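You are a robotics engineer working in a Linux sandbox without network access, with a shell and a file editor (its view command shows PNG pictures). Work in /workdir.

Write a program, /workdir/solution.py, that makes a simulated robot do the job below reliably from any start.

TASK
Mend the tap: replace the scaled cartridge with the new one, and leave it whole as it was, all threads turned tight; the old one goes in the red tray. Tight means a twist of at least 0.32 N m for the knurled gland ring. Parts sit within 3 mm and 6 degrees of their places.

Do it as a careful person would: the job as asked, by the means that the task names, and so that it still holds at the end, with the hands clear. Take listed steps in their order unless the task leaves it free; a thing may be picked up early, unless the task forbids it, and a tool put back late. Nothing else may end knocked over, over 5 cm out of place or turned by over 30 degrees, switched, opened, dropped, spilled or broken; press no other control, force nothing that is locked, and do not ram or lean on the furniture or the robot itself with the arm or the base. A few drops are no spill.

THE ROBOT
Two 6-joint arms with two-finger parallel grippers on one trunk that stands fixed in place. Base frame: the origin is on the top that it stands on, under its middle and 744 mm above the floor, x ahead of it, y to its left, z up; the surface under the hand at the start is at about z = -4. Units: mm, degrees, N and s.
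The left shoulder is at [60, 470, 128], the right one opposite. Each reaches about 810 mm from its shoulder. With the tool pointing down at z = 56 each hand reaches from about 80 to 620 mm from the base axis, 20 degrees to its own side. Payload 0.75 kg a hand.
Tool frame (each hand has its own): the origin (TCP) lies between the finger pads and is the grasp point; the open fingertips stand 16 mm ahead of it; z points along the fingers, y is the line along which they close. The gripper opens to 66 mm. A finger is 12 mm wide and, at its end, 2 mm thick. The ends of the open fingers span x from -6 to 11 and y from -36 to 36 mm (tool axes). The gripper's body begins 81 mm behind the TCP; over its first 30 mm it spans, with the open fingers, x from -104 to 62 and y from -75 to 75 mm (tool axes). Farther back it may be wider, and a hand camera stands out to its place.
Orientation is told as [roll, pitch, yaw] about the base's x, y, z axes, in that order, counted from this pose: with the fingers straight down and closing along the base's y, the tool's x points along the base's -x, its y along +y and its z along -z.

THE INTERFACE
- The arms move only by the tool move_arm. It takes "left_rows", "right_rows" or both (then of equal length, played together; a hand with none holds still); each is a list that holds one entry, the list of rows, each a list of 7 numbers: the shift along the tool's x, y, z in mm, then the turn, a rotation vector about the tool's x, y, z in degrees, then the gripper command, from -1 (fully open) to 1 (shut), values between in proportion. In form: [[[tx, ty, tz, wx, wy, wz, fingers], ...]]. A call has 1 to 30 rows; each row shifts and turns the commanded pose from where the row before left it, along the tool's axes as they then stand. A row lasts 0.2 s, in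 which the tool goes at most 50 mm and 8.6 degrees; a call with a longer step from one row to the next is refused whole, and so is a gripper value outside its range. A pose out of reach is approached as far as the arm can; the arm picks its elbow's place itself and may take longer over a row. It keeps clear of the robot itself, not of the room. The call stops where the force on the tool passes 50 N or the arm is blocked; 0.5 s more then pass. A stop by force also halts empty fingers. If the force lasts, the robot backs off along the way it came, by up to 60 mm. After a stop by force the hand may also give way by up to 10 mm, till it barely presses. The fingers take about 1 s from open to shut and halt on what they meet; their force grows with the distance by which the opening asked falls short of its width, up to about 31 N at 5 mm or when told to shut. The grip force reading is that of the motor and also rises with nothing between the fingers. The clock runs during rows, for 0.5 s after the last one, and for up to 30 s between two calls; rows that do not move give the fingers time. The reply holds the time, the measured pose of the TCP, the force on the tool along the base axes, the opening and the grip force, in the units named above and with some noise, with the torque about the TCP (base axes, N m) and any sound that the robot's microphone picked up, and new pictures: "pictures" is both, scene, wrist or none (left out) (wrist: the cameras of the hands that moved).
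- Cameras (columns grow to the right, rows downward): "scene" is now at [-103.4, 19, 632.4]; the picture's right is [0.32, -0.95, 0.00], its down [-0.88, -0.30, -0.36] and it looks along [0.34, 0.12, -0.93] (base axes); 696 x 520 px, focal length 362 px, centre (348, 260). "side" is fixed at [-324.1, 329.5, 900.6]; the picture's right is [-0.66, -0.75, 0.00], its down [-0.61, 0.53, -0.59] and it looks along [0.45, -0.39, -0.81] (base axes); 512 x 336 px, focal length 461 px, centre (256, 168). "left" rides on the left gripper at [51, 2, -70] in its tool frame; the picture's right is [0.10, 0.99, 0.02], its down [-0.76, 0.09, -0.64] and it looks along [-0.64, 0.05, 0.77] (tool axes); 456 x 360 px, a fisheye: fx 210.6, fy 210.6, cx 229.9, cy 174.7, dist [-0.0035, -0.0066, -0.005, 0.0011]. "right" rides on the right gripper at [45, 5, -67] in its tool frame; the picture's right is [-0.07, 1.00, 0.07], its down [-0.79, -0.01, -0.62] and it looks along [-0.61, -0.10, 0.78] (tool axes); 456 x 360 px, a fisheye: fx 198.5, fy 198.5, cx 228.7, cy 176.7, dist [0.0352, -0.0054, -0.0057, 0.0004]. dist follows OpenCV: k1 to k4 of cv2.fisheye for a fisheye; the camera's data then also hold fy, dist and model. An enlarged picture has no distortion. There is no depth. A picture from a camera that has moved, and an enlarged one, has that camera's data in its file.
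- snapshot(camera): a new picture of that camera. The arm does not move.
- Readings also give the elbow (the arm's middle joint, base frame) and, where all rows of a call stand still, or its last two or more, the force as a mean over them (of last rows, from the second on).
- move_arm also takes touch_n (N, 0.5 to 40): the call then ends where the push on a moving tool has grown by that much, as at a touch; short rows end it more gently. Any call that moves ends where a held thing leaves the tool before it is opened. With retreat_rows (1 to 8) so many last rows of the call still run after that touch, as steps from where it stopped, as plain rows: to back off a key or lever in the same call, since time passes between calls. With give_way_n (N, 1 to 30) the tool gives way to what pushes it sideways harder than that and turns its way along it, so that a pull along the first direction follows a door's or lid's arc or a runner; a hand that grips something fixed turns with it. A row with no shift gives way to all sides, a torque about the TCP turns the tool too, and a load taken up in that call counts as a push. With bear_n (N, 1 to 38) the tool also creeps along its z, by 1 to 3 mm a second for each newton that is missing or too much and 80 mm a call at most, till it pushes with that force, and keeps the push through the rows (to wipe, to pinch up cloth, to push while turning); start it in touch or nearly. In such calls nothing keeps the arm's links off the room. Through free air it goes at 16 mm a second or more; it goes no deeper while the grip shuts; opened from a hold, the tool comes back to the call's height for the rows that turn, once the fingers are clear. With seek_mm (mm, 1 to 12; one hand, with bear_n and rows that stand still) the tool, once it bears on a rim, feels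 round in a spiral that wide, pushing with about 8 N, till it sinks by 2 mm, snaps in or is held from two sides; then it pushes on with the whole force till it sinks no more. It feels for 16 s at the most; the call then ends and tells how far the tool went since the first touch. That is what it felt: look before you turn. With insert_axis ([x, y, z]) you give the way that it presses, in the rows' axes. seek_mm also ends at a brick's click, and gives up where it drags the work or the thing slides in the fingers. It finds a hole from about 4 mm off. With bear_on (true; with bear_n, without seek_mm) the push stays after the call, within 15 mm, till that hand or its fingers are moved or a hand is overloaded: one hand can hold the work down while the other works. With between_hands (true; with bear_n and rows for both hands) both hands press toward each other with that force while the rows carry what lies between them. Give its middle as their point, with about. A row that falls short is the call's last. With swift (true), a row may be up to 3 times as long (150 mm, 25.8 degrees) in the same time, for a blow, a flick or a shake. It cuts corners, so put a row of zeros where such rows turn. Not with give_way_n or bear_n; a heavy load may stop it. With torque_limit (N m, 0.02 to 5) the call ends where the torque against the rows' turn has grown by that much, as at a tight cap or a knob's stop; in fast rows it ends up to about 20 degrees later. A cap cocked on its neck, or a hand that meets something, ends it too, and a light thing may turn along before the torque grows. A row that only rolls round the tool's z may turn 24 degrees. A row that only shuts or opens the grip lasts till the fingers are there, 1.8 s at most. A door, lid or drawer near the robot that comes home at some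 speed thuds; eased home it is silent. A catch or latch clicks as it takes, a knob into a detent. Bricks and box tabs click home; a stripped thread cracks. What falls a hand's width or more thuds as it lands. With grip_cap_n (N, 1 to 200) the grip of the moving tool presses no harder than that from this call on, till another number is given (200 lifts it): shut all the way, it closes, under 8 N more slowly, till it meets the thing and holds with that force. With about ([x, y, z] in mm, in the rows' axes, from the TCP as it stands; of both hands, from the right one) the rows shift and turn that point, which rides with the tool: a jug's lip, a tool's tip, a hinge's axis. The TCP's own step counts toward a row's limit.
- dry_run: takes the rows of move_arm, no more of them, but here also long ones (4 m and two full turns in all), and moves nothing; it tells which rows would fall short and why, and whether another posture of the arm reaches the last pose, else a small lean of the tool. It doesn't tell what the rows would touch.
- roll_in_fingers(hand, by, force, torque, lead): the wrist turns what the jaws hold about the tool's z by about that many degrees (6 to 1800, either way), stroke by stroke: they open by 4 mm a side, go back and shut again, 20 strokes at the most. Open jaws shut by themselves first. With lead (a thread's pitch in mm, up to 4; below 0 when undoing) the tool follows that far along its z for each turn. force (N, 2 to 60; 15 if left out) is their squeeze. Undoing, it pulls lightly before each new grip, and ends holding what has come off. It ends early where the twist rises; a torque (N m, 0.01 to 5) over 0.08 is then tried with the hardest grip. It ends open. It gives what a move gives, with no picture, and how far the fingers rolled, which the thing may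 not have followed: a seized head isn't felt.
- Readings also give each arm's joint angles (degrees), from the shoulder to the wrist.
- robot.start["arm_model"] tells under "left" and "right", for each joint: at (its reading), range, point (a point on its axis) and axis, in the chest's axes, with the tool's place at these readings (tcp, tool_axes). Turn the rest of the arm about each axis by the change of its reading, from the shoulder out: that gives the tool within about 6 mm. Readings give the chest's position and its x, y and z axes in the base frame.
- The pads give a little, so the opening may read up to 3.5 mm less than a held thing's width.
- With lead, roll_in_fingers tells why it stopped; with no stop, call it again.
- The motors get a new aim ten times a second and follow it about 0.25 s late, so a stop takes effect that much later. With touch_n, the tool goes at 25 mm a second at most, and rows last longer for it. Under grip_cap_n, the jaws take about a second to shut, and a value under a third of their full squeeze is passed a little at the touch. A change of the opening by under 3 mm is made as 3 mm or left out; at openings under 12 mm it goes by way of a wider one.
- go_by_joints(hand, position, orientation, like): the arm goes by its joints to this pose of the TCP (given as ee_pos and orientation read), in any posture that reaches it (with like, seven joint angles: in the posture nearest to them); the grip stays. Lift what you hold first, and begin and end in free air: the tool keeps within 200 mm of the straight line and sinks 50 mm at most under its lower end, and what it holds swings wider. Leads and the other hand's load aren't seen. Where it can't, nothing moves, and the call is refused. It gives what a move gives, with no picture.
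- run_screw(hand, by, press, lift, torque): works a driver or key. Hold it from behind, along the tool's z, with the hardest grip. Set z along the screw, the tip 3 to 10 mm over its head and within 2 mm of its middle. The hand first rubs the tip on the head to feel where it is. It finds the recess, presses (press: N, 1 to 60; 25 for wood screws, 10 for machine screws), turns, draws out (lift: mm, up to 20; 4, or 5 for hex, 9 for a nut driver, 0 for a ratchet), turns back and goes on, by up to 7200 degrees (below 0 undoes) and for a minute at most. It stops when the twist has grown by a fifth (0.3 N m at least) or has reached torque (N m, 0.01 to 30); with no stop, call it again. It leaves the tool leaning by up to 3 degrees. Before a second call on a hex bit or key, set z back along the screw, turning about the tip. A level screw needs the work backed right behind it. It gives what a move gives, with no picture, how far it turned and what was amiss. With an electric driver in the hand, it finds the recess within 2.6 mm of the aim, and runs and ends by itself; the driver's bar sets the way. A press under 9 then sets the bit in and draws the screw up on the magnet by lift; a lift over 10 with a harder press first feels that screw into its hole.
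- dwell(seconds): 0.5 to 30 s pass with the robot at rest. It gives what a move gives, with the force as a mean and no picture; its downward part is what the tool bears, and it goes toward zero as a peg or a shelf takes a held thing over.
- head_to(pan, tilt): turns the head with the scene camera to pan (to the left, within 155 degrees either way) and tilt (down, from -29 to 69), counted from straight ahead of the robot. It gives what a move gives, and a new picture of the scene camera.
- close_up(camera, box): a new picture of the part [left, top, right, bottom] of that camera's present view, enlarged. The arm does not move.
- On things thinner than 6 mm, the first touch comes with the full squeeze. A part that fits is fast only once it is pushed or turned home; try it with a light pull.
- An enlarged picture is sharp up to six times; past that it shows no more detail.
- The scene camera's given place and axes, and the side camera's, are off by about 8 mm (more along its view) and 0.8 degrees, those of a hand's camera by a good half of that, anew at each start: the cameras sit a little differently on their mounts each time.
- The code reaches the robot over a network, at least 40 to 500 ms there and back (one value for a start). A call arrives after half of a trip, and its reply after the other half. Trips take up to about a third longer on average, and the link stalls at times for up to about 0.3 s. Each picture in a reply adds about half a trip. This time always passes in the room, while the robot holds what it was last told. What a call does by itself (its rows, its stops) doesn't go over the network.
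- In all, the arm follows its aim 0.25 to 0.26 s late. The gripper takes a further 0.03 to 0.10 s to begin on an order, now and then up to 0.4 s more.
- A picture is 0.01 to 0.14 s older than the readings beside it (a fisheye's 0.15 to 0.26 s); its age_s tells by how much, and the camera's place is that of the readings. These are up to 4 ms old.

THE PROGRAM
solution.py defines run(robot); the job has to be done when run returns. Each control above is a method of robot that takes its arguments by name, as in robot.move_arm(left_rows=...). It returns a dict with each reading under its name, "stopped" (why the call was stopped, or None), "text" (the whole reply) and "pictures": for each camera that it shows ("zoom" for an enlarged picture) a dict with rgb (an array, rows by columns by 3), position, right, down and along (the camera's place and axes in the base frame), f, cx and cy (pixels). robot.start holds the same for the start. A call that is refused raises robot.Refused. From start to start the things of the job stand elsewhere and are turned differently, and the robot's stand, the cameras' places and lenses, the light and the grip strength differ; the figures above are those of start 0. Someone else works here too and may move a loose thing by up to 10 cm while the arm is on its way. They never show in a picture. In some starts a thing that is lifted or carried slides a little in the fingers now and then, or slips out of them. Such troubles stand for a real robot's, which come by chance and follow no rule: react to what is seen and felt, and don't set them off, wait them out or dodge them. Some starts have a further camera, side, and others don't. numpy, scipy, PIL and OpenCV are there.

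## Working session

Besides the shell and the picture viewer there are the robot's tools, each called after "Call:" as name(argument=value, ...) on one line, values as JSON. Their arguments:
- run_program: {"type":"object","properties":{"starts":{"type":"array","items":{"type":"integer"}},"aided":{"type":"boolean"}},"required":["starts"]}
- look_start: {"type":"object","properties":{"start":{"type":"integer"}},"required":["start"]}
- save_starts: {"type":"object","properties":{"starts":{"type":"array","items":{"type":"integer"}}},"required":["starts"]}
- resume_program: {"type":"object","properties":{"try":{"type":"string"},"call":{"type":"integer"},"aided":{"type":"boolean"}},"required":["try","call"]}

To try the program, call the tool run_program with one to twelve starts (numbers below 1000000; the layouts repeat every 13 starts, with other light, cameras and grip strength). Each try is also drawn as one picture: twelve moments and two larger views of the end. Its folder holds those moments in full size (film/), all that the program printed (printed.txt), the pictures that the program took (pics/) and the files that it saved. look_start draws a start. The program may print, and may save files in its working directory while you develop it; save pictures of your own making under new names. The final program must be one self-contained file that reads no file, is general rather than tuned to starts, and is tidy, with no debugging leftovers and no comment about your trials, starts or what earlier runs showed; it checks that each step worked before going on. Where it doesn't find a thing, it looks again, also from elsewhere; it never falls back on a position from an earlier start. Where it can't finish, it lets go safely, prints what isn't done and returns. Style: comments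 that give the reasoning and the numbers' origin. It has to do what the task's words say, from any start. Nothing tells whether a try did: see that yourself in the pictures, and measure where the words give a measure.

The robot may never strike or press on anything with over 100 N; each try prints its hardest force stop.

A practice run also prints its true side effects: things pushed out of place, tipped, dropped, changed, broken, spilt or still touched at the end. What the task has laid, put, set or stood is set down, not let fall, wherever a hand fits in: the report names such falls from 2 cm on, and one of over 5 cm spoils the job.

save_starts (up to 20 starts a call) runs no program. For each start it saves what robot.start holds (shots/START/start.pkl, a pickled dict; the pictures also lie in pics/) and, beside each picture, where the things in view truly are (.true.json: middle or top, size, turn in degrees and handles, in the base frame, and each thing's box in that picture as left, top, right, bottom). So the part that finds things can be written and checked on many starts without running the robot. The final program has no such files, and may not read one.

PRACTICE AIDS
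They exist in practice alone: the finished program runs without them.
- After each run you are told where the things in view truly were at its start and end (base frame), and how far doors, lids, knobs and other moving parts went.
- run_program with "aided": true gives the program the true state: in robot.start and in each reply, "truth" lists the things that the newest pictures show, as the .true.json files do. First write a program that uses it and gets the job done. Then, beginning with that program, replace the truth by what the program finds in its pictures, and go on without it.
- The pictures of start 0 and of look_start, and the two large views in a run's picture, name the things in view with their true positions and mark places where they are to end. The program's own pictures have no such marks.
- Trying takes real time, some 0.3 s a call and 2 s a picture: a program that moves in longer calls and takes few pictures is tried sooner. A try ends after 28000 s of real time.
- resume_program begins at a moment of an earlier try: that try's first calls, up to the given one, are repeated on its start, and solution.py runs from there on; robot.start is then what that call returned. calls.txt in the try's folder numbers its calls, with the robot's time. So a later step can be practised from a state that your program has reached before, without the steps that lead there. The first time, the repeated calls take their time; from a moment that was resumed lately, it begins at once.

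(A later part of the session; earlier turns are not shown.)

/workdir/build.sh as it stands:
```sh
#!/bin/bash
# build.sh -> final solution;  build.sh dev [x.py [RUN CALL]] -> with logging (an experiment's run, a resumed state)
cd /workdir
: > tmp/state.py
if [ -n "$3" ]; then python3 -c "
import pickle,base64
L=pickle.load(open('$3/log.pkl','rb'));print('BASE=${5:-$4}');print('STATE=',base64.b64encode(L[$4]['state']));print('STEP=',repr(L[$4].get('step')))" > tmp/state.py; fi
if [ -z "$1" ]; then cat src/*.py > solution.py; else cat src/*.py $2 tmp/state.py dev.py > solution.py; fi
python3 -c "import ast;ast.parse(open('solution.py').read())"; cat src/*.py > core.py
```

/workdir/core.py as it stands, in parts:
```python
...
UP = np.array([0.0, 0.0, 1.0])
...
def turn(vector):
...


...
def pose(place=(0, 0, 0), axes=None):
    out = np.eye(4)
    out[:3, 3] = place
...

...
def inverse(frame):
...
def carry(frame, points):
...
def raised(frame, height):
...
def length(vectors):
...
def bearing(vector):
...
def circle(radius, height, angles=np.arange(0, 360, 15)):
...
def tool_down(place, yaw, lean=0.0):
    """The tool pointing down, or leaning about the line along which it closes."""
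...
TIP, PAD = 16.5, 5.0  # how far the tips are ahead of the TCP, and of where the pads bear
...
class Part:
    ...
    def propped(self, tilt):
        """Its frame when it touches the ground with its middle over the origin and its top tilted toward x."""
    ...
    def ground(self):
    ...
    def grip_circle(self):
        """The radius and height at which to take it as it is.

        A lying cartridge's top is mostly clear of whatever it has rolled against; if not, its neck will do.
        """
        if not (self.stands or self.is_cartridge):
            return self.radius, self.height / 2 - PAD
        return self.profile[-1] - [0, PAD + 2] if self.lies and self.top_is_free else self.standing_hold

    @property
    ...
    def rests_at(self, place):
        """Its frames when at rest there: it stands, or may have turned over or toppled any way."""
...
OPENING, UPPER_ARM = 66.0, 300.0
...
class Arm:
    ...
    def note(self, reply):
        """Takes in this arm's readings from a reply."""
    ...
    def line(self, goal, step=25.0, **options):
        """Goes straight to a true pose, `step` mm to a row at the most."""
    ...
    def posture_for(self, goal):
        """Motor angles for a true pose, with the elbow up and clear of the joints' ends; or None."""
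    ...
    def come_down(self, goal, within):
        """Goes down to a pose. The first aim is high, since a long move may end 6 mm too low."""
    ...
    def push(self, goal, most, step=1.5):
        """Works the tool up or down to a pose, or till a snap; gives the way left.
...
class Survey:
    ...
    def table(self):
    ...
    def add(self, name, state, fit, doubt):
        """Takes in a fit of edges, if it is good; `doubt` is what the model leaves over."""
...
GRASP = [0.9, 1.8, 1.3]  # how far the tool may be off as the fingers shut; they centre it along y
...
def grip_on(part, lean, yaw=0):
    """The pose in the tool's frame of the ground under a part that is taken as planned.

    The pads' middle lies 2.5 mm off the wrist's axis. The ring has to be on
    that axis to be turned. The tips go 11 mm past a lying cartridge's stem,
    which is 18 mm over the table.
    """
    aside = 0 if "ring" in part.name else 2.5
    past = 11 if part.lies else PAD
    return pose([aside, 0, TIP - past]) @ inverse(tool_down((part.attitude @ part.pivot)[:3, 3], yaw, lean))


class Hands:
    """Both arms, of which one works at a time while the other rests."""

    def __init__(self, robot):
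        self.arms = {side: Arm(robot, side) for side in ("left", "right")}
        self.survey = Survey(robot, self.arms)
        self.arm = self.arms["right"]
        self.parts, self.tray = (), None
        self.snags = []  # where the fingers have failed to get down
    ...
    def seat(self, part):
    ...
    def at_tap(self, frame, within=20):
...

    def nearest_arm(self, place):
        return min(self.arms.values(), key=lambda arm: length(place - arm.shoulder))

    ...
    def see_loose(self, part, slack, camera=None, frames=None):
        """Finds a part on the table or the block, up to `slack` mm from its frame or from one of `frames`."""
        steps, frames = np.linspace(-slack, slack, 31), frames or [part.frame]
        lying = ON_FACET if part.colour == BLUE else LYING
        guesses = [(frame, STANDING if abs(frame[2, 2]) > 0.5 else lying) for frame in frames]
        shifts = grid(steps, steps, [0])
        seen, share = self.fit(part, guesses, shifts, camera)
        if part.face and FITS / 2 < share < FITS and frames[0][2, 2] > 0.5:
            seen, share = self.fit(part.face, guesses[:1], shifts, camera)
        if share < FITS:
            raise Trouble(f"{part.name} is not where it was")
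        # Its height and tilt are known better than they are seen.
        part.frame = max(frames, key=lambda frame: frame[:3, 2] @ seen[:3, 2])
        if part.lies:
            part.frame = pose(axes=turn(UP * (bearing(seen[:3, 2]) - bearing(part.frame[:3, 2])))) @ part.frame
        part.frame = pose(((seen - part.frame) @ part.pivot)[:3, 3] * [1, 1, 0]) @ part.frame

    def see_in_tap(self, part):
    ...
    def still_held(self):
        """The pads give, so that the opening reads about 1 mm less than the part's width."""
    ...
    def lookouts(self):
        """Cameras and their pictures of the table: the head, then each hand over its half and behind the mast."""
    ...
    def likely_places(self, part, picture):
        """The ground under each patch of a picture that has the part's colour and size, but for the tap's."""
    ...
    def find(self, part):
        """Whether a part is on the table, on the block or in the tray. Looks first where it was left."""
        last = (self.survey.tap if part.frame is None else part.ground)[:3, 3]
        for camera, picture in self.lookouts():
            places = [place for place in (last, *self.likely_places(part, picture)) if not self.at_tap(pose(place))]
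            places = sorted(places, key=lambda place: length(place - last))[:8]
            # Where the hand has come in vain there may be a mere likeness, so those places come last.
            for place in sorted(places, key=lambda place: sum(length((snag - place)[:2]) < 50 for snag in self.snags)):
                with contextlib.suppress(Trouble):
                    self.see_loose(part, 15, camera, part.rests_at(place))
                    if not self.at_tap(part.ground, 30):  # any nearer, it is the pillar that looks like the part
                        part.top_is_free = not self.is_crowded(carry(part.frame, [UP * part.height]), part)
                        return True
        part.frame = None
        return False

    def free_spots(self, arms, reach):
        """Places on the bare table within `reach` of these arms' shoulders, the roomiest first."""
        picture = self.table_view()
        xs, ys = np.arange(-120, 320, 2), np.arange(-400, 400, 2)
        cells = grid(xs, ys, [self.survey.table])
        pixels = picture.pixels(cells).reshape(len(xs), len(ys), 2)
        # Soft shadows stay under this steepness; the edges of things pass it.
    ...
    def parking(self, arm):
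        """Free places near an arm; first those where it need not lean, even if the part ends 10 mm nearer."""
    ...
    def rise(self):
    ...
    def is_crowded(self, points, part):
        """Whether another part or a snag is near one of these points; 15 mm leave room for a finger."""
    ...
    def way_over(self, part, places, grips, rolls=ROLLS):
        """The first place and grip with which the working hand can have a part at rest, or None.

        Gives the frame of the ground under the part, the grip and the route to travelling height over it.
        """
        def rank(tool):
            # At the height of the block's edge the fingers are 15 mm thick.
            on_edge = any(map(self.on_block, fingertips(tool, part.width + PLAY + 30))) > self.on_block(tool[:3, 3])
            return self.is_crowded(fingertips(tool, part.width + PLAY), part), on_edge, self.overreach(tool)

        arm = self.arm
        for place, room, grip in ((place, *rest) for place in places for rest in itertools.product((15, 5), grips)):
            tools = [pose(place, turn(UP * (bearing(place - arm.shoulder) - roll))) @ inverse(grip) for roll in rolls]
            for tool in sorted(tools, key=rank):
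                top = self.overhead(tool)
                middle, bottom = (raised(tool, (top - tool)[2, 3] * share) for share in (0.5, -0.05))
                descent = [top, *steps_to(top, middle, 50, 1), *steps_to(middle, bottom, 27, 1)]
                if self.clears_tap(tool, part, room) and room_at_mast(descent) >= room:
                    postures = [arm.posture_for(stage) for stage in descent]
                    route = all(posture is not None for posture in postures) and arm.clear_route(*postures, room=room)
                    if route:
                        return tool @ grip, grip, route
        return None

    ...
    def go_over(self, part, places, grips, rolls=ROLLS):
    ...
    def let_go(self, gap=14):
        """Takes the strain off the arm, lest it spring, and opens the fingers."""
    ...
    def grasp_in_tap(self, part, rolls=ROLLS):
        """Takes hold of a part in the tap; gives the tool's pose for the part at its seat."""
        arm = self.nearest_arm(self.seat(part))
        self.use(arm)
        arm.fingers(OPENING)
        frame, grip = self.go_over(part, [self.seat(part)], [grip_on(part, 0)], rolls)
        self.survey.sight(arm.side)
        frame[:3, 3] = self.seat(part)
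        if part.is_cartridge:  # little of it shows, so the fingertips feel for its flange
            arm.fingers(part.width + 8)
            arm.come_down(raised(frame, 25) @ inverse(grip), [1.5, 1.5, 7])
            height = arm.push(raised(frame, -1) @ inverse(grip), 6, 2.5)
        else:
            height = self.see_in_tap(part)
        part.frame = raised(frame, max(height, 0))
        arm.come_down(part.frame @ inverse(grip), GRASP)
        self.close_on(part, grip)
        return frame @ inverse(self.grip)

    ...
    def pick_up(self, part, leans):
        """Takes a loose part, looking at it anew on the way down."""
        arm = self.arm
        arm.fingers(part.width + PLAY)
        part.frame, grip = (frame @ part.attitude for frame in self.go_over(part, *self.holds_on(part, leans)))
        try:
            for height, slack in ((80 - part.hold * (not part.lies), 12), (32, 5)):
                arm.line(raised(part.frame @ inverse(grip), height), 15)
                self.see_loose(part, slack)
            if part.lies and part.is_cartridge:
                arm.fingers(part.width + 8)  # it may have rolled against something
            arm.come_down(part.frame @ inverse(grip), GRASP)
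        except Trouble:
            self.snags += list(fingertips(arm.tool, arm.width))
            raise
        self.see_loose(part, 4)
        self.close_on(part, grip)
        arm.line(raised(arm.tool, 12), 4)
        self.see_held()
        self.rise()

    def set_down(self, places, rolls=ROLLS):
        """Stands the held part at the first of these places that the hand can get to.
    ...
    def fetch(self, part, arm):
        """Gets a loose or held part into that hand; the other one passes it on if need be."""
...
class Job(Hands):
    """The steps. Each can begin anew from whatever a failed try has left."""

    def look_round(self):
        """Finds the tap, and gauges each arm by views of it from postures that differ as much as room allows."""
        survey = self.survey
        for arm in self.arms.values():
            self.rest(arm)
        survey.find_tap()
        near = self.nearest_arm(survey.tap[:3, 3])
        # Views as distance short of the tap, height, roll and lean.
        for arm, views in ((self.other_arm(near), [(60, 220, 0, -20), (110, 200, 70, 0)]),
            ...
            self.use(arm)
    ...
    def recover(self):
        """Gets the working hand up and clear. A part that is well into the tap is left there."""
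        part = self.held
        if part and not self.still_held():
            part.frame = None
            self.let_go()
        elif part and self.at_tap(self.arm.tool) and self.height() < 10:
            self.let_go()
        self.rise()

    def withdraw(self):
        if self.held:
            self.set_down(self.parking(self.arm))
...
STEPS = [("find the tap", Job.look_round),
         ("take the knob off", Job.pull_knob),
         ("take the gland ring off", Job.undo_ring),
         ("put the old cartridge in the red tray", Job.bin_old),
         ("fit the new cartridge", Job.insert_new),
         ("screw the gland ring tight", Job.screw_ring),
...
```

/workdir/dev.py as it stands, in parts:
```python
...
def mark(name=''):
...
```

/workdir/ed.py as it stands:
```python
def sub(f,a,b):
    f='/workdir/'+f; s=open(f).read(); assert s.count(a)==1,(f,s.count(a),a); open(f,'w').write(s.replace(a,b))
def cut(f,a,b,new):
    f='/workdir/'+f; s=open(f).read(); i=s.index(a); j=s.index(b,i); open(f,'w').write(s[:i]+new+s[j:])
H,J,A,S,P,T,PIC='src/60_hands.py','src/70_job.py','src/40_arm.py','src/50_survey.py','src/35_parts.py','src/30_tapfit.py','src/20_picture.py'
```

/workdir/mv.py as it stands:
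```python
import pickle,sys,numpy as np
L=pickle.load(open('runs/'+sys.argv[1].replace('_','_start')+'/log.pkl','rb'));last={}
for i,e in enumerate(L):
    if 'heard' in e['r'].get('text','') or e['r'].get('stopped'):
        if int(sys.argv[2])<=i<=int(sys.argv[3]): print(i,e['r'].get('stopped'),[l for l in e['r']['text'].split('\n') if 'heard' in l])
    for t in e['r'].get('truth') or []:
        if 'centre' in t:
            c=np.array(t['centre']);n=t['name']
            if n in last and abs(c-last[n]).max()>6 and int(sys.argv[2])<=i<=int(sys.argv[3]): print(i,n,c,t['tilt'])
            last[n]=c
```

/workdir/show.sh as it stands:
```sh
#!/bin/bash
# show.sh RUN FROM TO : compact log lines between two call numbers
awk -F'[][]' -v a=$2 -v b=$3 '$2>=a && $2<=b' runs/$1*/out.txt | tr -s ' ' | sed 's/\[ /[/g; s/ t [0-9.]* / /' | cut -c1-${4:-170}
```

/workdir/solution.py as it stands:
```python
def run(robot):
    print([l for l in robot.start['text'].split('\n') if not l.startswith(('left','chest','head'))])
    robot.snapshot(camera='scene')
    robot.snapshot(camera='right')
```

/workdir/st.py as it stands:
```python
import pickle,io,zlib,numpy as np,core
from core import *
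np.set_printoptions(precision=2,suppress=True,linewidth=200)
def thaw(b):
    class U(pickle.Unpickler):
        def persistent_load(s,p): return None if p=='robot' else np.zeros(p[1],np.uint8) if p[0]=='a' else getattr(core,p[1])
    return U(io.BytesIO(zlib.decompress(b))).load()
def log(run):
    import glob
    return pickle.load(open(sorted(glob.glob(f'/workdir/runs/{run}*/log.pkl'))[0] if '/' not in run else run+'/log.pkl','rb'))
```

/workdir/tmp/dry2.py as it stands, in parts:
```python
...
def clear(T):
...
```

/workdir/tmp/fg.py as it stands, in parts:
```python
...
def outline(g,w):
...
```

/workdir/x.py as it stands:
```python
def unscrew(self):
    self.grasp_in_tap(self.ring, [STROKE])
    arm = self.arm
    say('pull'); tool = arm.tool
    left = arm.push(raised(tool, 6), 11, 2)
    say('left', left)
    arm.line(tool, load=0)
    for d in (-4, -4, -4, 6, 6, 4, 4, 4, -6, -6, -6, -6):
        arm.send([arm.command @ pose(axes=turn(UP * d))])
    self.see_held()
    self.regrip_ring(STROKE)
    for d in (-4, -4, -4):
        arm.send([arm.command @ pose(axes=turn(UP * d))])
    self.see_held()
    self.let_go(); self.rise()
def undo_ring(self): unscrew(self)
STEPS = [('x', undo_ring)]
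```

```bash
cd /workdir && cat > e1.py <<'EOF'
from ed import *
cut(H,'''    which is 18 mm over the table.''','''class Hands:''','''    which is 18 mm over the table. They are 10 mm wide, so that on a standing
    part a lean lowers one corner, and the hand has to stay that much higher.
    """
    aside = 0 if "ring" in part.name else 2.5
    past = 11 if part.lies else PAD
    pivot = raised(part.attitude @ part.pivot, 5 * abs(np.sin(np.radians(lean))) * part.stands)
    return pose([aside, 0, TIP - past]) @ inverse(tool_down(pivot[:3, 3], yaw, lean))


''')
sub(H,'''        """Finds a part on the table or the block, up to `slack` mm from its frame or from one of `frames`."""
''','''        """Finds a loose part up to `slack` mm from its frame or one of `frames`; gives how much too high it seems."""
''')
sub(H,'''        part.frame = pose(((seen - part.frame) @ part.pivot)[:3, 3] * [1, 1, 0]) @ part.frame
''','''        x, y, z = ((seen - part.frame) @ part.pivot)[:3, 3]
        part.frame = pose([x, y, 0]) @ part.frame
        return z
''')
sub(H,'''                self.see_loose(part, slack)
            if part.lies and''','''                higher = self.see_loose(part, slack)
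            if part.lies and''')
sub(H,'''            arm.come_down(part.frame @ inverse(grip), GRASP)
        except''','''            # Where the part seems high, the hand is low; its tips also touch 1 mm ahead of their outline.
            arm.come_down(raised(part.frame, max(higher + 1, 0) * part.stands) @ inverse(grip), GRASP)
        except''')
sub(P,'''        return self.profile[-1] - [0, PAD + 2] if self.lies and self.top_is_free else self.standing_hold
''','''        if self.lies and self.top_is_free:
            return self.profile[-1] - [0, PAD + 2]
        return self.standing_hold + [0, 7 * self.lies]  # from the side, the fingers' breadth has to clear the flange
''')
sub(H,'''    def nearest_arm(self, place):''','''    def failures_at(self, place):
        return sum(length((snag - place)[:2]) < 50 for snag in self.snags) // 2

    def nearest_arm(self, place):''')
cut(H,'''        """Whether a part is on the table, on the block or in the tray.''','''        part.frame = None
        return False''','''        """Whether a part is on the table, on the block or in the tray. Looks first where it was left.

        Likenesses are ruled out: the pillar; the leaflet's lines, which do not fit
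        at the same place from two sides; and where the hand has twice come in vain.
        """
        last = (self.survey.tap if part.frame is None else part.ground)[:3, 3]
        hints = [last]
        for camera, picture in self.lookouts():
            earlier = np.array(hints)
            places = [place for place in (*hints, *self.likely_places(part, picture)) if not self.at_tap(pose(place))]
            places.sort(key=lambda place: length(earlier - place).min())
            for place in sorted(places[:8], key=lambda place: self.failures_at(place) // 2):
                with contextlib.suppress(Trouble):
                    self.see_loose(part, 15, camera, part.rests_at(place))
                    spot = part.ground[:3, 3]
                    if spot[0] > self.survey.tap[0, 3] + 80 and length(earlier - spot).min() > 15:
                        hints.append(spot)
                    elif not self.at_tap(part.ground, 30):
                        part.top_is_free = not self.is_crowded(carry(part.frame, [UP * part.height]), part)
                        return True
''')
sub(H,'''            tools = [pose(place, turn(UP * (bearing(place - arm.shoulder) - roll))) @ inverse(grip) for roll in rolls]
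''','''            heading = bearing(place - arm.shoulder)
            tools = [pose(place, turn(UP * (heading - roll))) @ inverse(grip) for roll in rolls]
            # The hand strays, so where it has failed before, its way should also keep off the arm's own stand.
            inward = pose(circle((5 - room) * (self.failures_at(place) > 0), 0, [heading])[0])
''')
sub(H,'''                    postures = [arm.posture_for(stage) for stage in descent]
''','''                    postures = [arm.posture_for(stage) for stage in (top, *inward @ descent[1:])]
''')
sub(J,'''        """Gets the working hand up and clear. A part that is well into the tap is left there."""
        part = self.held
        if part and not self.still_held():
            part.frame = None
            self.let_go()
        elif part and self.at_tap(self.arm.tool) and self.height() < 10:
            self.let_go()
''','''        """Gets the working hand up and clear. A part that is well into the tap is left there."""
        part = self.held
        height = self.height() if part and self.at_tap(self.arm.tool) else np.inf
        if part and not self.still_held():
            # What is lost before it is out of the tap mostly stays there, so every other try begins at the tap.
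            self.tap_first = height < 22 and not self.tap_first
            part.frame = pose(self.seat(part)) if self.tap_first else None
            self.let_go()
        elif height < 10:
            self.let_go()
''')
sub(J,'''    """The steps. Each can begin anew from whatever a failed try has left."""

''','''    """The steps. Each can begin anew from whatever a failed try has left."""

    tap_first = False

''')
EOF
python3 e1.py && ./build.sh && awk 'length>120' solution.py; grep -n "=====" runs/096_start436444/out.txt; grep -l "top_is_free\|toppled" x*.py; cat x21.py | head -40
```

```text
3:[0] ===== look_round
28:[36] ===== pull_knob
70:[77] ===== undo_ring
176:[172] ===== bin_old
267:[271] ===== insert_new
329:[334] ===== screw_ring
435:[424] ===== push_knob
499:[483] ===== check_tray
503:[487] ===== withdraw
x10.py
x16.py
x22.py

DEVTRIES = 3
def put(s, attitude, rolls):
    arm, part = s.arm, s.held
    ground, grip = s.go_over(part, s.parking(arm), [s.grip @ inverse(attitude)], rolls)
    goal = ground @ attitude @ inverse(s.grip)
    arm.line(raised(goal, 20), 15); arm.line(raised(goal, 5), 5)
    arm.push(raised(goal, -9), 5)
    part.frame = ground @ attitude
    s.let_go(); s.rise()
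    return ground
def overturn(s, part):
    s.use(s.nearest_arm(s.seat(part)))
    s.find(part); s.pick_up(part, [32])
    behind = -np.sign(s.arm.shoulder[1]) * np.array([90, 70, 110])
    part.frame = put(s, part.propped(-82), behind) @ part.propped(-90)
    s.find(part); mark('on edge')
    s.go_over(part, *s.holds_on(part, [0]))
    s.see_loose(part, 12, frames=part.rests_at(part.ground[:3, 3]))
    s.pick_up(part, [-20, 0])
    slant = np.degrees(np.arctan2(s.grip[2, 0], -s.grip[2, 2]))
    part.frame = put(s, part.propped(slant + 30), ROLLS) @ part.upturned
    s.rest(s.arm)
def patch(s, robot):
    JOB.append(s)
    overturn(s, s.knob if STEP == 'push_knob' else s.ring)
    JOB.clear()
```

```bash
cd /workdir && cat > x23.py <<'EOF'


DEVTRIES = 7
def patch(s, robot):
    for a in s.arms.values():
        a.note(robot.start); a.command = a.read; a.grip = float(np.clip(1 - 2 * a.width / OPENING, -1, 1))
EOF
./build.sh dev x23.py runs/096_start436444 424 450
```

```text
(no output)
```

Call:
resume_program(try="095_start436444", call=450, aided=true)

```text
start 436444: the program ran to its end; ended at 1050 s after 324 calls; force stops 0; side effects: none; picture: runs/101_start436444/film.png
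truly, at the start (base frame, mm): new cartridge middle [141.0, -292.0, 24.0], turned -99.0 degrees; knurled gland ring middle [119.0, -126.0, 89.0], turned 15.0 degrees; blue tap knob middle [119.0, -126.0, 119.0], turned -90.0 degrees; scaled cartridge middle [119.0, -126.0, 91.0], turned -90.0 degrees; red tray top [80.0, 201.0, -3.0], turned -50.0 degrees; leaflet middle [379.0, -125.0, 123.0], turned -105.0 degrees
truly, at the end (base frame, mm): new cartridge middle [118.0, -126.0, 91.0], turned -88.0 degrees; knurled gland ring middle [119.0, -126.0, 88.0], turned -4.0 degrees; blue tap knob middle [119.0, -126.0, 119.0], turned -92.0 degrees; scaled cartridge middle [76.0, 200.0, 28.0], turned 80.0 degrees; red tray top [80.0, 201.0, -3.0], turned -50.0 degrees; leaflet middle [379.0, -125.0, 123.0], turned -105.0 degrees; red tray middle [80.0, 201.0, 9.0], turned -50.0 degrees
The tap is mended.
```

```bash
cd /workdir && ./show.sh 101_start436444 450 745 170 | grep -v mouth | head -24; cat x16.py
```

```text
[450] l [269.2 393.1 338.3] [-0.2 -1.7 -20.1] F [-1.5 1.2 -3.4] Tz -0.01 w 32.4 0.1
[450] r [275.1 -390.3 330.8] [-0.1 0.6 19. ] F [-4. 0.4 -2. ] Tz -0.06 w 59.7 0.0
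[450] ===== push_knob
[451] r [275.1 -390.3 330.8] [-0. 0.6 19. ] F [-0.3 -0.6 4.5] Tz 0.02 w 59.7 0.0
[453] SEE loose knob scene share 0.0 sharp 0.0 moved [0. 0. 0.] [0. 0.] centre [56. -250. 12.3] tilt 0.0 ([7.0, -322.0, 5.0], 0)
[454] SEE loose knob scene share 0.71 sharp 0.83 moved [2.07 -4.69 1.21] [0.01 -0.29] centre [8.4 -323.4 12.8] tilt 0.3 ([7.0, -322.0, 5.0], 0)
[588] r [275.1 -390.3 330.7] [-0. 0.6 19. ] F [0.9 0.7 4.3] Tz -0.02 w 59.7 0.0
[722] r [6.1 -318.7 185.1] [0. 9.7 109.4] F [-3.5 9.7 6.6] Tz -0.04 w 59.7 0.0
[723] r [6.8 -319.6 96.6] [-0.2 10.1 109.3] F [-0.9 0.2 6.6] Tz 0.02 w 59.7 0.0
[724] SEE loose knob hand share 0.91 sharp 0.93 moved [-0.19 -0.48 -2.88] [0.07 -0.3 ] centre [8.9 -323.5 8.7] tilt 0.3 ([7.0, -322.0, 5.0], 0)
[725] r [6. -319.3 50.3] [-0.1 9.8 109.1] F [0.7 1.4 7.1] Tz -0.06 w 59.7 0.0
[726] SEE loose knob hand share 0.89 sharp 0.91 moved [0.21 -0.4 -3.19] [0.06 -0.26] centre [9.2 -323.1 8.3] tilt 0.3 ([7.0, -322.0, 5.0], 0)
[727] r [8.5 -318.1 26. ] [0.1 9.9 109.6] F [-2.1 0.9 7.8] Tz -0.04 w 59.7 0.1
[728] r [8.5 -318.5 18.7] [0. 9.9 109.1] F [1.5 1.8 7.8] Tz 0.05 w 59.7 0.0
[729] SEE loose knob hand share 0.91 sharp 0.9 moved [-0.26 -0.13 -2.8 ] [0.04 0.13] centre [9.4 -323.3 8.7] tilt 0.1 ([7.0, -322.0, 5.0], 0)
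[730] r [8. -319. 18.5] [-0.1 9.9 109.2] F [-1.1 0.6 8.9] Tz -0.08 w 37.8 31.9
[731] r [7.3 -318. 29.6] [0.1 9.9 109.2] F [-0.1 0.2 -11.8] Tz 0.0 w 37.8 31.8
[732] SEE held knob hand share 0.94 sharp 0.93 moved [0.16 -0.01 -3.09] [0. -0.] centre [8.7 -322.1 19.6] tilt 0.1 ([7.0, -321.0, 17.0], 0)
[733] r [8.9 -320.4 186.2] [0. 9.9 109.1] F [-0.1 2.5 -9.9] Tz 0.08 w 37.8 31.9
[735] r [118.5 -121.6 182.8] [0. 9.8 80.4] F [-2.5 -13.4 -3.4] Tz 0.03 w 37.8 31.4
[736] fit sight_tap share 0.73 moved [0.07 0.04 -0.6 ] [-0.2 0.11 -0.05]
[737] SEE held knob hand share 0.86 sharp 0.94 moved [-0.01 -0.01 0.08] [-0. -0.] centre [117.3 -124.5 171.9] tilt 0.2 ([120.0, -125.0, 167.0], 0)
[738] r [117.2 -122.6 156. ] [-0.1 10.5 80.4] F [0.7 2.7 5.7] Tz -0.08 w 37.8 32.1
[739] SEE held knob hand share 0.85 sharp 0.95 moved [-0.03 0.01 0.05] [-0. 0.] centre [116.5 -127.1 146.2] tilt 0.5 ([119.0, -128.0, 141.0], 1)
from st import *
import glob
from multiprocessing import Pool
from x14 import KEY,O
def collect():
    C=[]
    for d in sorted(glob.glob('runs/05[3-8]_*/log.pkl')+glob.glob('runs/06[1-7]_*/log.pkl')):
        L=pickle.load(open(d,'rb'))
        for i,e in enumerate(L):
            if 'see' in e and e['see'][4]==STANDING and len(e.get('draw',[]))>3:
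                t=[t for t in e['r'].get('truth') or [] if KEY[e['see'][0]] in t['name']]
                P=[p for p in parts_at(e['scale']) if p.name==e['see'][0]][0]; g=e['see'][1]; place=(g@inverse(P.toppled) if g[2,2]<.5 else g)[:3,3]
                near=bool(t) and length(place[:2]-t[0]['centre'][:2])<22
                if t and ((near and (t[0]['tilt']>30 or i%3==0)) or (not near and 'ring' in P.name and e['see'][3]>0.25)):
                    cam=e['k']['camera']; c='right' if cam=='scene' else cam
                    C.append(dict(id=f'{d[5:-8]}:{i}',cam=cam,z=e['r']['pictures']['zoom'],frame=e['frame'],tool=e['tools'][c],w=e['widths'][c],tap=e['tap'],scale=e['scale'],name=P.name,place=place,tilt=t[0]['tilt'] if near else -1))
    return C
def one(c):
    j=Hands.__new__(Hands); j.arm=O(); j.arm.tool=c['tool']; j.arm.width=c['w']; j.arm.side='right'; j.survey=O(); j.survey.tap=c['tap']; j.survey.scale=c['scale']
    pic=Picture(c['z'],c['frame']); j.survey.close_up=lambda *a:pic
    P=[p for p in parts_at(c['scale']) if p.name==c['name']][0]; st=np.linspace(-15,15,31); R=[]
    for g in P.rests_at(c['place']):
        f,s=j.fit(P,[(g,STANDING if g[2,2]>.5 else LYING)],grid(st,st,[0]),c['cam']); seen=inverse(f)@pic.frame
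        p,t=P.edges(pic,seen,j.hand_in(pic)*(c['cam']!='scene')); sharp=0
        if len(p): px,no=edge_normals(pic,p,t,seen); sharp=np.tanh(10*nearby_edges(pic.rgb,px,no,1.5)[1]).mean()
        v=sample(pic.value,pic.pixels(circle(P.radius,6,bearing(seen[:3,3])+np.arange(-60,61,2)),seen))
        R.append((f[2,2]>.5,bearing(f[:3,2]),s,sharp,v.std()))
    return c['id'],c['name'],c['tilt'],np.array(R)
if __name__=='__main__':
    C=collect(); print(len(C))
    with Pool(2) as p: R=p.map(one,C,4)
    for id,nm,tilt,a in R:
        early=np.nonzero(a[:,2]>0.75)[0]; a=a[:early[0]+1] if len(early) else a; first=np.arange(len(a))==0
        k1=(a[:,2]+.15*first).argmax(); k2=(a[:,3]+.08*first).argmax()
        diff=a[k1,0]!=a[k2,0] or (not a[k1,0] and abs(wrapped(a[k1,1]-a[k2,1]))>8) or (a[k1,2]>.45)!=(a[k2,2]>.45)
        if (diff and max(a[k1,2],a[k2,2])>.45) or ('ring' in nm and not a[k1,0] and a[k1,2]>.33): print(id,nm[4:9],tilt,a[k1],a[k2] if diff else '')
```

```bash
cd /workdir && cat > x24.py <<'EOF'


DEVTRIES = 6
def topple_new(s):
    part = s.new
    s.find(part); s.fetch(part, s.nearest_arm(s.seat(part)))
    arm = s.arm
    s.set_down(s.parking(arm)); s.find(part); s.pick_up(part, [20, 10, 0])
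    slant = np.degrees(np.arctan2(s.grip[2, 0], -s.grip[2, 2]))
    attitude = part.propped(slant - 50 - 15 * (slant > 0))
    behind = -np.sign(s.arm.shoulder[1]) * np.array([90, 70, 110])
    ground, grip = s.go_over(part, s.parking(arm), [s.grip @ inverse(attitude)], behind)
    goal = ground @ attitude @ inverse(s.grip)
    arm.line(raised(goal, 20), 15); arm.line(raised(goal, 5), 5)
    arm.push(raised(goal, -9), 5)
    part.frame = ground
    s.let_go(30); s.rise()
    s.find(part)
    s.snags += [carry(part.frame, UP * part.height)] * 2
def far_knob(s):
    part = s.knob
    s.find(part); s.fetch(part, s.nearest_arm(s.seat(part)))
    spots = sorted(s.free_spots([s.arm], 400), key=lambda p: -p[0])
    s.set_down(spots); print('knob ahead by', (part.frame - s.survey.tap)[0, 3].round())
    part.frame = None

DONE = set()
def staged(step, stage):
    def f(job):
        if stage not in DONE:
            DONE.add(stage)
            try: stage(job)
            except Trouble as e:
                print('(staging:', e, ')'); job.recover()
            mark(step.__name__)
        step(job)
    f.__name__ = step.__name__
    return f
STEPS[4] = (STEPS[4][0], staged(Job.insert_new, topple_new))
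STEPS[6] = (STEPS[6][0], staged(Job.push_knob, far_knob))
EOF
./build.sh dev x24.py; python3 -c "print([ (s,s%13) for s in (918251,547680,3015,3016,3017,3018,3020,3022)])"
```

```text
[(918251, 9), (547680, 3), (3015, 12), (3016, 0), (3017, 1), (3018, 2), (3020, 4), (3022, 6)]
```

Call:
run_program(starts=[918251,547680,3015,3016,3017,3018,3020,3022], aided=true)

```text
start 918251: the program ran to its end; ended at 1070 s after 595 calls; force stops 0; side effects: none; picture: runs/102_start918251/film.png
truly, at the start (base frame, mm): new cartridge middle [63.0, -52.0, 26.0], turned -111.0 degrees; knurled gland ring middle [93.0, 119.0, 92.0], turned -154.0 degrees; blue tap knob middle [93.0, 119.0, 122.0], turned -105.0 degrees; red tray top [248.0, 371.0, -1.0], turned -137.0 degrees; red tray middle [248.0, 371.0, 11.0], turned -137.0 degrees
truly, at the end (base frame, mm): new cartridge middle [219.0, 199.0, 10.0], turned 102.0 degrees; knurled gland ring middle [-56.0, 118.0, 3.0], turned -9.0 degrees; blue tap knob middle [-17.0, 184.0, 7.0], turned -124.0 degrees; scaled cartridge middle [244.0, 371.0, 30.0], turned 72.0 degrees; red tray top [248.0, 371.0, -1.0], turned -137.0 degrees; red tray middle [248.0, 371.0, 11.0], turned -137.0 degrees; leaflet middle [310.0, -88.0, 122.0], turned -94.0 degrees
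360 insert_new Trouble: the left hand finds no way for the new cartridge
403 insert_new Trouble: the left hand finds no way for the new cartridge
445 insert_new Trouble: the left hand finds no way for the new cartridge
489 insert_new Trouble: the left hand finds no way for the new cartridge
531 insert_new Trouble: the left hand finds no way for the new cartridge
573 insert_new Trouble: the left hand finds no way for the new cartridge
Not done: fit the new cartridge; screw the gland ring tight; press the knob on; leave the old cartridge in the red tray

start 547680: the program ran to its end; ended at 1113 s after 697 calls; force stops 0; side effects: none; picture: runs/102_start547680/film.png
truly, at the start (base frame, mm): new cartridge middle [49.0, -226.0, 31.0], turned -108.0 degrees; knurled gland ring middle [119.0, -40.0, 99.0], turned -63.0 degrees; blue tap knob middle [119.0, -40.0, 130.0], turned -97.0 degrees; scaled cartridge middle [119.0, -40.0, 101.0], turned -97.0 degrees; red tray top [81.0, 187.0, 4.0], turned -81.0 degrees; leaflet middle [324.0, -73.0, 126.0], turned -104.0 degrees
truly, at the end (base frame, mm): new cartridge middle [119.0, -39.0, 100.0], turned 9.0 degrees; knurled gland ring middle [119.0, -40.0, 98.0], turned -147.0 degrees; blue tap knob middle [119.0, -40.0, 130.0], turned -98.0 degrees; scaled cartridge middle [77.0, 185.0, 35.0], turned 60.0 degrees; red tray top [81.0, 187.0, 4.0], turned -81.0 degrees; leaflet middle [324.0, -73.0, 126.0], turned -104.0 degrees; red tray middle [81.0, 187.0, 15.0], turned -81.0 degrees
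knob ahead by -1.0
The tap is mended.

start 3015: the program ran to its end; ended at 922 s after 671 calls; force stops 0; side effects: none; picture: runs/102_start3015/film.png
truly, at the start (base frame, mm): new cartridge middle [127.0, -345.0, 32.0], turned -115.0 degrees; knurled gland ring middle [128.0, -122.0, 100.0], turned -2.0 degrees; blue tap knob middle [128.0, -122.0, 132.0], turned -93.0 degrees; red tray top [128.0, 156.0, 3.0], turned -61.0 degrees; leaflet middle [401.0, -256.0, 136.0], turned -109.0 degrees
truly, at the end (base frame, mm): new cartridge middle [127.0, -122.0, 102.0], turned -70.0 degrees; knurled gland ring middle [128.0, -122.0, 99.0], turned -95.0 degrees; blue tap knob middle [128.0, -122.0, 132.0], turned -92.0 degrees; scaled cartridge middle [123.0, 156.0, 36.0], turned 93.0 degrees; red tray top [128.0, 156.0, 3.0], turned -61.0 degrees; leaflet middle [401.0, -256.0, 136.0], turned -109.0 degrees; red tray middle [128.0, 156.0, 14.0], turned -61.0 degrees
knob ahead by 30.0
The tap is mended.

start 3016: the program ran to its end; ended at 1221 s after 717 calls; force stops 0; side effects: none; picture: runs/102_start3016/film.png
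truly, at the start (base frame, mm): new cartridge middle [110.0, -192.0, 28.0], turned -107.0 degrees; knurled gland ring middle [111.0, -55.0, 96.0], turned -99.0 degrees; blue tap knob middle [111.0, -55.0, 129.0], turned -99.0 degrees; red tray top [151.0, 264.0, 0.0], turned -98.0 degrees; leaflet middle [316.0, -243.0, 121.0], turned -82.0 degrees; red tray middle [151.0, 264.0, 11.0], turned -98.0 degrees
truly, at the end (base frame, mm): new cartridge middle [111.0, -55.0, 99.0], turned 28.0 degrees; knurled gland ring middle [111.0, -55.0, 96.0], turned -81.0 degrees; blue tap knob middle [111.0, -55.0, 129.0], turned -99.0 degrees; scaled cartridge middle [149.0, 261.0, 32.0], turned 1.0 degrees; red tray top [151.0, 264.0, 0.0], turned -98.0 degrees; leaflet middle [316.0, -243.0, 121.0], turned -82.0 degrees; red tray middle [151.0, 264.0, 11.0], turned -98.0 degrees
knob ahead by -2.0
The tap is mended.

start 3017: the program ran to its end; ended at 1167 s after 1007 calls; force stops 0; side effects: none; picture: runs/102_start3017/film.png
truly, at the start (base frame, mm): new cartridge middle [67.0, -342.0, 23.0], turned -125.0 degrees; knurled gland ring middle [107.0, -121.0, 89.0], turned -99.0 degrees; blue tap knob middle [107.0, -121.0, 121.0], turned -99.0 degrees; red tray top [142.0, 188.0, -4.0], turned -80.0 degrees; leaflet middle [336.0, -167.0, 132.0], turned -92.0 degrees
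truly, at the end (base frame, mm): new cartridge middle [107.0, -121.0, 92.0], turned -24.0 degrees; knurled gland ring middle [107.0, -121.0, 89.0], turned 14.0 degrees; blue tap knob middle [107.0, -121.0, 121.0], turned -164.0 degrees; scaled cartridge middle [140.0, 186.0, 27.0], turned 100.0 degrees; red tray top [142.0, 188.0, -4.0], turned -80.0 degrees; leaflet middle [336.0, -167.0, 132.0], turned -92.0 degrees; red tray middle [142.0, 188.0, 7.0], turned -80.0 degrees
knob ahead by -1.0
944 push_knob Trouble: the knob is not where it was
The tap is mended.

start 3018: the program ran to its end; ended at 1254 s after 718 calls; force stops 0; side effects: none; picture: runs/102_start3018/film.png
truly, at the start (base frame, mm): new cartridge middle [158.0, -313.0, 22.0], turned -94.0 degrees; knurled gland ring middle [137.0, -90.0, 88.0], turned 109.0 degrees; blue tap knob middle [137.0, -90.0, 119.0], turned -81.0 degrees; red tray top [48.0, 228.0, -6.0], turned -111.0 degrees; leaflet middle [358.0, -244.0, 125.0], turned -69.0 degrees
truly, at the end (base frame, mm): new cartridge middle [137.0, -90.0, 90.0], turned 42.0 degrees; knurled gland ring middle [137.0, -90.0, 87.0], turned -155.0 degrees; blue tap knob middle [137.0, -90.0, 119.0], turned -68.0 degrees; scaled cartridge middle [47.0, 225.0, 26.0], turned 96.0 degrees; red tray top [48.0, 227.0, -6.0], turned -111.0 degrees; leaflet middle [358.0, -244.0, 125.0], turned -69.0 degrees; red tray middle [48.0, 227.0, 5.0], turned -111.0 degrees
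(staging: the knob is not where it was )
The tap is mended.

start 3020: the program ran to its end; ended at 1268 s after 690 calls; force stops 0; side effects: none; picture: runs/102_start3020/film.png
truly, at the start (base frame, mm): new cartridge middle [5.0, -339.0, 23.0], turned -99.0 degrees; knurled gland ring middle [114.0, -108.0, 90.0], turned -91.0 degrees; blue tap knob middle [114.0, -108.0, 122.0], turned -91.0 degrees; red tray top [110.0, 204.0, -5.0], turned -86.0 degrees; leaflet middle [342.0, -169.0, 121.0], turned -84.0 degrees
truly, at the end (base frame, mm): new cartridge middle [114.0, -108.0, 93.0], turned -88.0 degrees; knurled gland ring middle [114.0, -108.0, 90.0], turned -118.0 degrees; blue tap knob middle [114.0, -108.0, 122.0], turned -83.0 degrees; scaled cartridge middle [107.0, 201.0, 27.0], turned 95.0 degrees; red tray top [110.0, 204.0, -5.0], turned -86.0 degrees; leaflet middle [342.0, -169.0, 121.0], turned -84.0 degrees; red tray middle [110.0, 204.0, 6.0], turned -86.0 degrees
451 insert_new Trouble: stopped in row 5 (right hand): the held thing left the tool; the commanded pose is now the measured one
knob ahead by -1.0
The tap is mended.

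start 3022: the program ran to its end; ended at 1326 s after 928 calls; force stops 0; side effects: none; picture: runs/102_start3022/film.png
truly, at the start (base frame, mm): new cartridge middle [140.0, -357.0, 21.0], turned -61.0 degrees; knurled gland ring middle [116.0, -125.0, 87.0], turned -90.0 degrees; blue tap knob middle [116.0, -125.0, 118.0], turned -90.0 degrees; red tray top [92.0, 191.0, -5.0], turned -84.0 degrees; leaflet middle [369.0, -219.0, 133.0], turned -107.0 degrees
truly, at the end (base frame, mm): new cartridge middle [116.0, -125.0, 89.0], turned 86.0 degrees; knurled gland ring middle [116.0, -125.0, 87.0], turned 19.0 degrees; blue tap knob middle [116.0, -125.0, 118.0], turned -82.0 degrees; scaled cartridge middle [90.0, 189.0, 26.0], turned -56.0 degrees; red tray top [92.0, 191.0, -5.0], turned -84.0 degrees; leaflet middle [369.0, -219.0, 133.0], turned -107.0 degrees; red tray middle [92.0, 191.0, 6.0], turned -84.0 degrees
603 insert_new Trouble: the new cartridge has toppled
678 screw_ring Trouble: the gland ring is not where it was
knob ahead by 41.0
The tap is mended.
```

```bash
cd /workdir; for r in 102_start918251 102_start3022; do echo == $r; awk '/===== insert_new/{c++} c>=2' runs/$r/out.txt | awk '/===== screw_ring/{exit} 1' | grep -v "mouth" | grep "SEE loose.*scene share 0.[5-9]\|TROUBLE\|SEE held\|heard" | tr -s ' ' | sed 's/\[ /[/g' | cut -c1-170 | head -32; done; python3 mv.py 102_918251 270 360; python3 p2.py 4 0.7 102_918251:300-358
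```

```text
== 102_start918251
[342] SEE loose new scene share 0.76 sharp 0.85 moved [0.77 3.22 -0.05] [5.93 -0.47] centre [251.6 202.2 13. ] tilt 81.6 ([249.0, 205.0, 10.0], 82)
[359] SEE held new hand share 0.64 sharp 0.8 moved [1.07 0.36 -0.56] [0. 0.] centre [254.1 204.2 21. ] tilt 82.4 ([248.0, 207.0, 19.0], 83)
[360] TROUBLE the left hand finds no way for the new cartridge ['f', 'insert_new', 'bring', 'stand_up']
[369] SEE held new hand share 0.64 sharp 0.8 moved [0.31 0.06 -0.34] [0. 0.] centre [255.9 203.7 33.1] tilt 82.2 ([249.0, 206.0, 31.0], 82)
[385] SEE loose new scene share 0.8 sharp 0.82 moved [1.23 -2.84 2.56] [-4.52 -0.39] centre [251.5 201.1 12.9] tilt 81.6 ([249.0, 204.0, 10.0], 82)
[402] SEE held new hand share 0.86 sharp 0.83 moved [0.93 0.22 -0.16] [-0. -0.] centre [254.6 201.3 20.2] tilt 82.1 ([249.0, 204.0, 18.0], 82)
[403] TROUBLE the left hand finds no way for the new cartridge ['f', 'insert_new', 'bring', 'stand_up']
[412] SEE held new hand share 0.68 sharp 0.87 moved [-0.27 -0.14 -0.02] [0. -0.] centre [223.2 196.9 34. ] tilt 82.1 ([217.0, 200.0, 31.0], 82)
[427] SEE loose new scene share 0.83 sharp 0.85 moved [0.81 3.03 2.81] [4.36 -0.35] centre [221.5 194.6 13.4] tilt 81.6 ([219.0, 197.0, 10.0], 82)
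[444] SEE held new hand share 0.67 sharp 0.7 moved [1.39 0.37 -0.32] [0. -0.] centre [223.1 196. 21. ] tilt 81.5 ([217.0, 199.0, 19.0], 82)
[445] TROUBLE the left hand finds no way for the new cartridge ['f', 'insert_new', 'bring', 'stand_up']
[454] SEE held new hand share 0.7 sharp 0.84 moved [0.17 0.02 0.01] [0. 0.] centre [225.4 199.3 33.1] tilt 82.1 ([220.0, 202.0, 31.0], 82)
[471] SEE loose new scene share 0.87 sharp 0.84 moved [0.93 1.98 2.66] [4.4 -0.3] centre [221.4 197.6 13.2] tilt 81.6 ([218.0, 200.0, 10.0], 82)
[488] SEE held new hand share 0.66 sharp 0.71 moved [1.17 0.06 -0.56] [-0. -0.] centre [223.4 198.3 21.4] tilt 81.8 ([218.0, 201.0, 19.0], 82)
[489] TROUBLE the left hand finds no way for the new cartridge ['f', 'insert_new', 'bring', 'stand_up']
[498] SEE held new hand share 0.71 sharp 0.84 moved [-0.16 0.31 -0.05] [0. -0.] centre [224.6 197.4 33.2] tilt 82.0 ([219.0, 201.0, 30.0], 83)
[513] SEE loose new scene share 0.85 sharp 0.85 moved [1.08 2.23 2.25] [3.73 -0.34] centre [221.9 197.2 13. ] tilt 81.6 ([219.0, 200.0, 10.0], 82)
[530] SEE held new hand share 0.65 sharp 0.7 moved [1.38 0.25 -0.25] [-0. -0.] centre [224.2 197.2 20.6] tilt 81.7 ([219.0, 201.0, 19.0], 82)
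[531] TROUBLE the left hand finds no way for the new cartridge ['f', 'insert_new', 'bring', 'stand_up']
[540] SEE held new hand share 0.69 sharp 0.84 moved [-0.06 0.2 -0.02] [-0. -0.] centre [223.5 197.9 34.1] tilt 82.1 ([218.0, 201.0, 31.0], 82)
[555] SEE loose new scene share 0.86 sharp 0.84 moved [0.87 2.3 1.57] [4.37 -0.24] centre [222.5 195.6 13.1] tilt 81.7 ([220.0, 198.0, 10.0], 82)
[572] SEE held new hand share 0.64 sharp 0.68 moved [1.16 0.39 0.07] [0. 0.] centre [224.9 196.9 21.1] tilt 81.8 ([219.0, 200.0, 19.0], 82)
[573] TROUBLE the left hand finds no way for the new cartridge ['f', 'insert_new', 'bring', 'stand_up']
[582] SEE held new hand share 0.7 sharp 0.84 moved [0.24 -0.15 -0.05] [0. 0.] centre [224.7 195.7 34.5] tilt 82.0 ([219.0, 199.0, 32.0], 82)
== 102_start3022
[384] SEE loose new scene share 0.69 sharp 0.87 moved [-0.32 -2.64 0.26] [-4.99 -0.77] centre [-13.6 -292.2 10. ] tilt 81.3 ([-15.0, -292.0, 5.0], 82)
[434] SEE held new hand share 0.65 sharp 0.92 moved [3.07 0.85 -0.16] [0. 0.] centre [-10. -295.3 16.1] tilt 82.1 ([-14.0, -293.0, 15.0], 82)
[440] SEE held new hand share 0.66 sharp 0.95 moved [0.5 0.04 -0.13] [0. -0.] centre [160. -255.3 28.2] tilt 81.9 ([159.0, -255.0, 26.0], 81)
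[457] SEE loose new scene share 0.88 sharp 0.84 moved [0.56 -2.77 1.41] [-4.45 -0.5 ] centre [159. -255. 9.2] tilt 81.5 ([159.0, -255.0, 6.0], 82)
[474] SEE held new hand share 0.65 sharp 0.8 moved [3.26 -0.64 -1.57] [0. -0.] centre [162.5 -255. 17.5] tilt 81.9 ([161.0, -255.0, 18.0], 83)
[500] SEE held new hand share 0.67 sharp 0.9 moved [0.5 -0.13 0.04] [0. -0.] centre [-9.4 -290.2 29.5] tilt 81.9 ([-14.0, -288.0, 30.0], 82)
[519] SEE loose new scene share 0.79 sharp 0.89 moved [0.07 -3.75 4.22] [-0.88 -0.4 ] centre [-12.2 -288.7 10. ] tilt 81.6 ([-13.0, -288.0, 6.0], 82)
[536] SEE held new hand share 0.56 sharp 0.88 moved [3.68 0.13 -0.3 ] [0. -0.] centre [-8.7 -290.9 16. ] tilt 81.9 ([-13.0, -289.0, 16.0], 82)
[542] SEE held new hand share 0.61 sharp 0.93 moved [-0.34 0.09 0.01] [0. -0.] centre [153.7 -287.3 30.1] tilt 81.9 ([152.0, -287.0, 30.0], 82)
[561] SEE loose new scene share 0.91 sharp 0.84 moved [0.38 0.96 0.54] [-2.62 -0.4 ] centre [152.4 -289.8 9.2] tilt 81.6 ([152.0, -290.0, 6.0], 82)
[578] SEE held new hand share 0.92 sharp 0.93 moved [2.8 0.12 -0.37] [0. -0.] centre [155.1 -290.7 16.7] tilt 82.2 ([152.0, -290.0, 16.0], 83)
[585] SEE held new hand share 0.84 sharp 0.96 moved [-0.01 -0.07 0.02] [0. -0.] centre [-10. -290.3 45.6] tilt 0.4 ([-16.0, -289.0, 45.0], 1)
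[603] SEE loose new scene share 0.7 sharp 0.78 moved [-5.31 0.88 0.67] [-0.17 -0.08] centre [-13.4 -291. 25.2] tilt 0.2 ([-14.0, -290.0, 22.0], 0)
[603] TROUBLE the new cartridge has toppled ['f', 'insert_new', 'bring', 'stand_up']
[606] SEE loose new scene share 0.69 sharp 0.77 moved [0.03 -0.09 0.65] [-0.13 -0.05] centre [-13.4 -291. 25.1] tilt 0.1 ([-14.0, -290.0, 22.0], 0)
[620] SEE held new hand share 0.88 sharp 0.89 moved [0.96 0.1 -4.35] [-0. -0.] centre [-10.2 -294. 30.6] tilt 0.3 ([-14.0, -292.0, 32.0], 0)
[625] SEE held new hand share 0.71 sharp 0.91 moved [-0.27 -0.03 0.41] [0. -0.] centre [116.1 -125.1 152.2] tilt 0.4 ([117.0, -124.0, 152.0], 0)
[627] SEE held new hand share 0.7 sharp 0.91 moved [0.38 0.02 -0.45] [0. -0.] centre [115.1 -125.5 130. ] tilt 0.2 ([116.0, -125.0, 130.0], 0)
272 new cartridge [220. 204. 178.] 6
273 new cartridge [220. 200. 167.] 1
275 new cartridge [221. 199.  50.] 0
277 new cartridge [219. 198.  35.] 0
308 new cartridge [219. 200.  35.] 1
310 new cartridge [220. 200. 158.] 1
312 new cartridge [274. 394. 309.] 20
317 new cartridge [229. 210. 190.] 59
318 new cartridge [251. 206. 167.] 69
319 new cartridge [248. 205.  36.] 69
319 leaflet [301. -87. 122.] 0
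320 new cartridge [250. 206.  20.] 70
358 new cartridge [248. 207.  19.] 83
360 new cartridge [250. 207. 172.] 83
```

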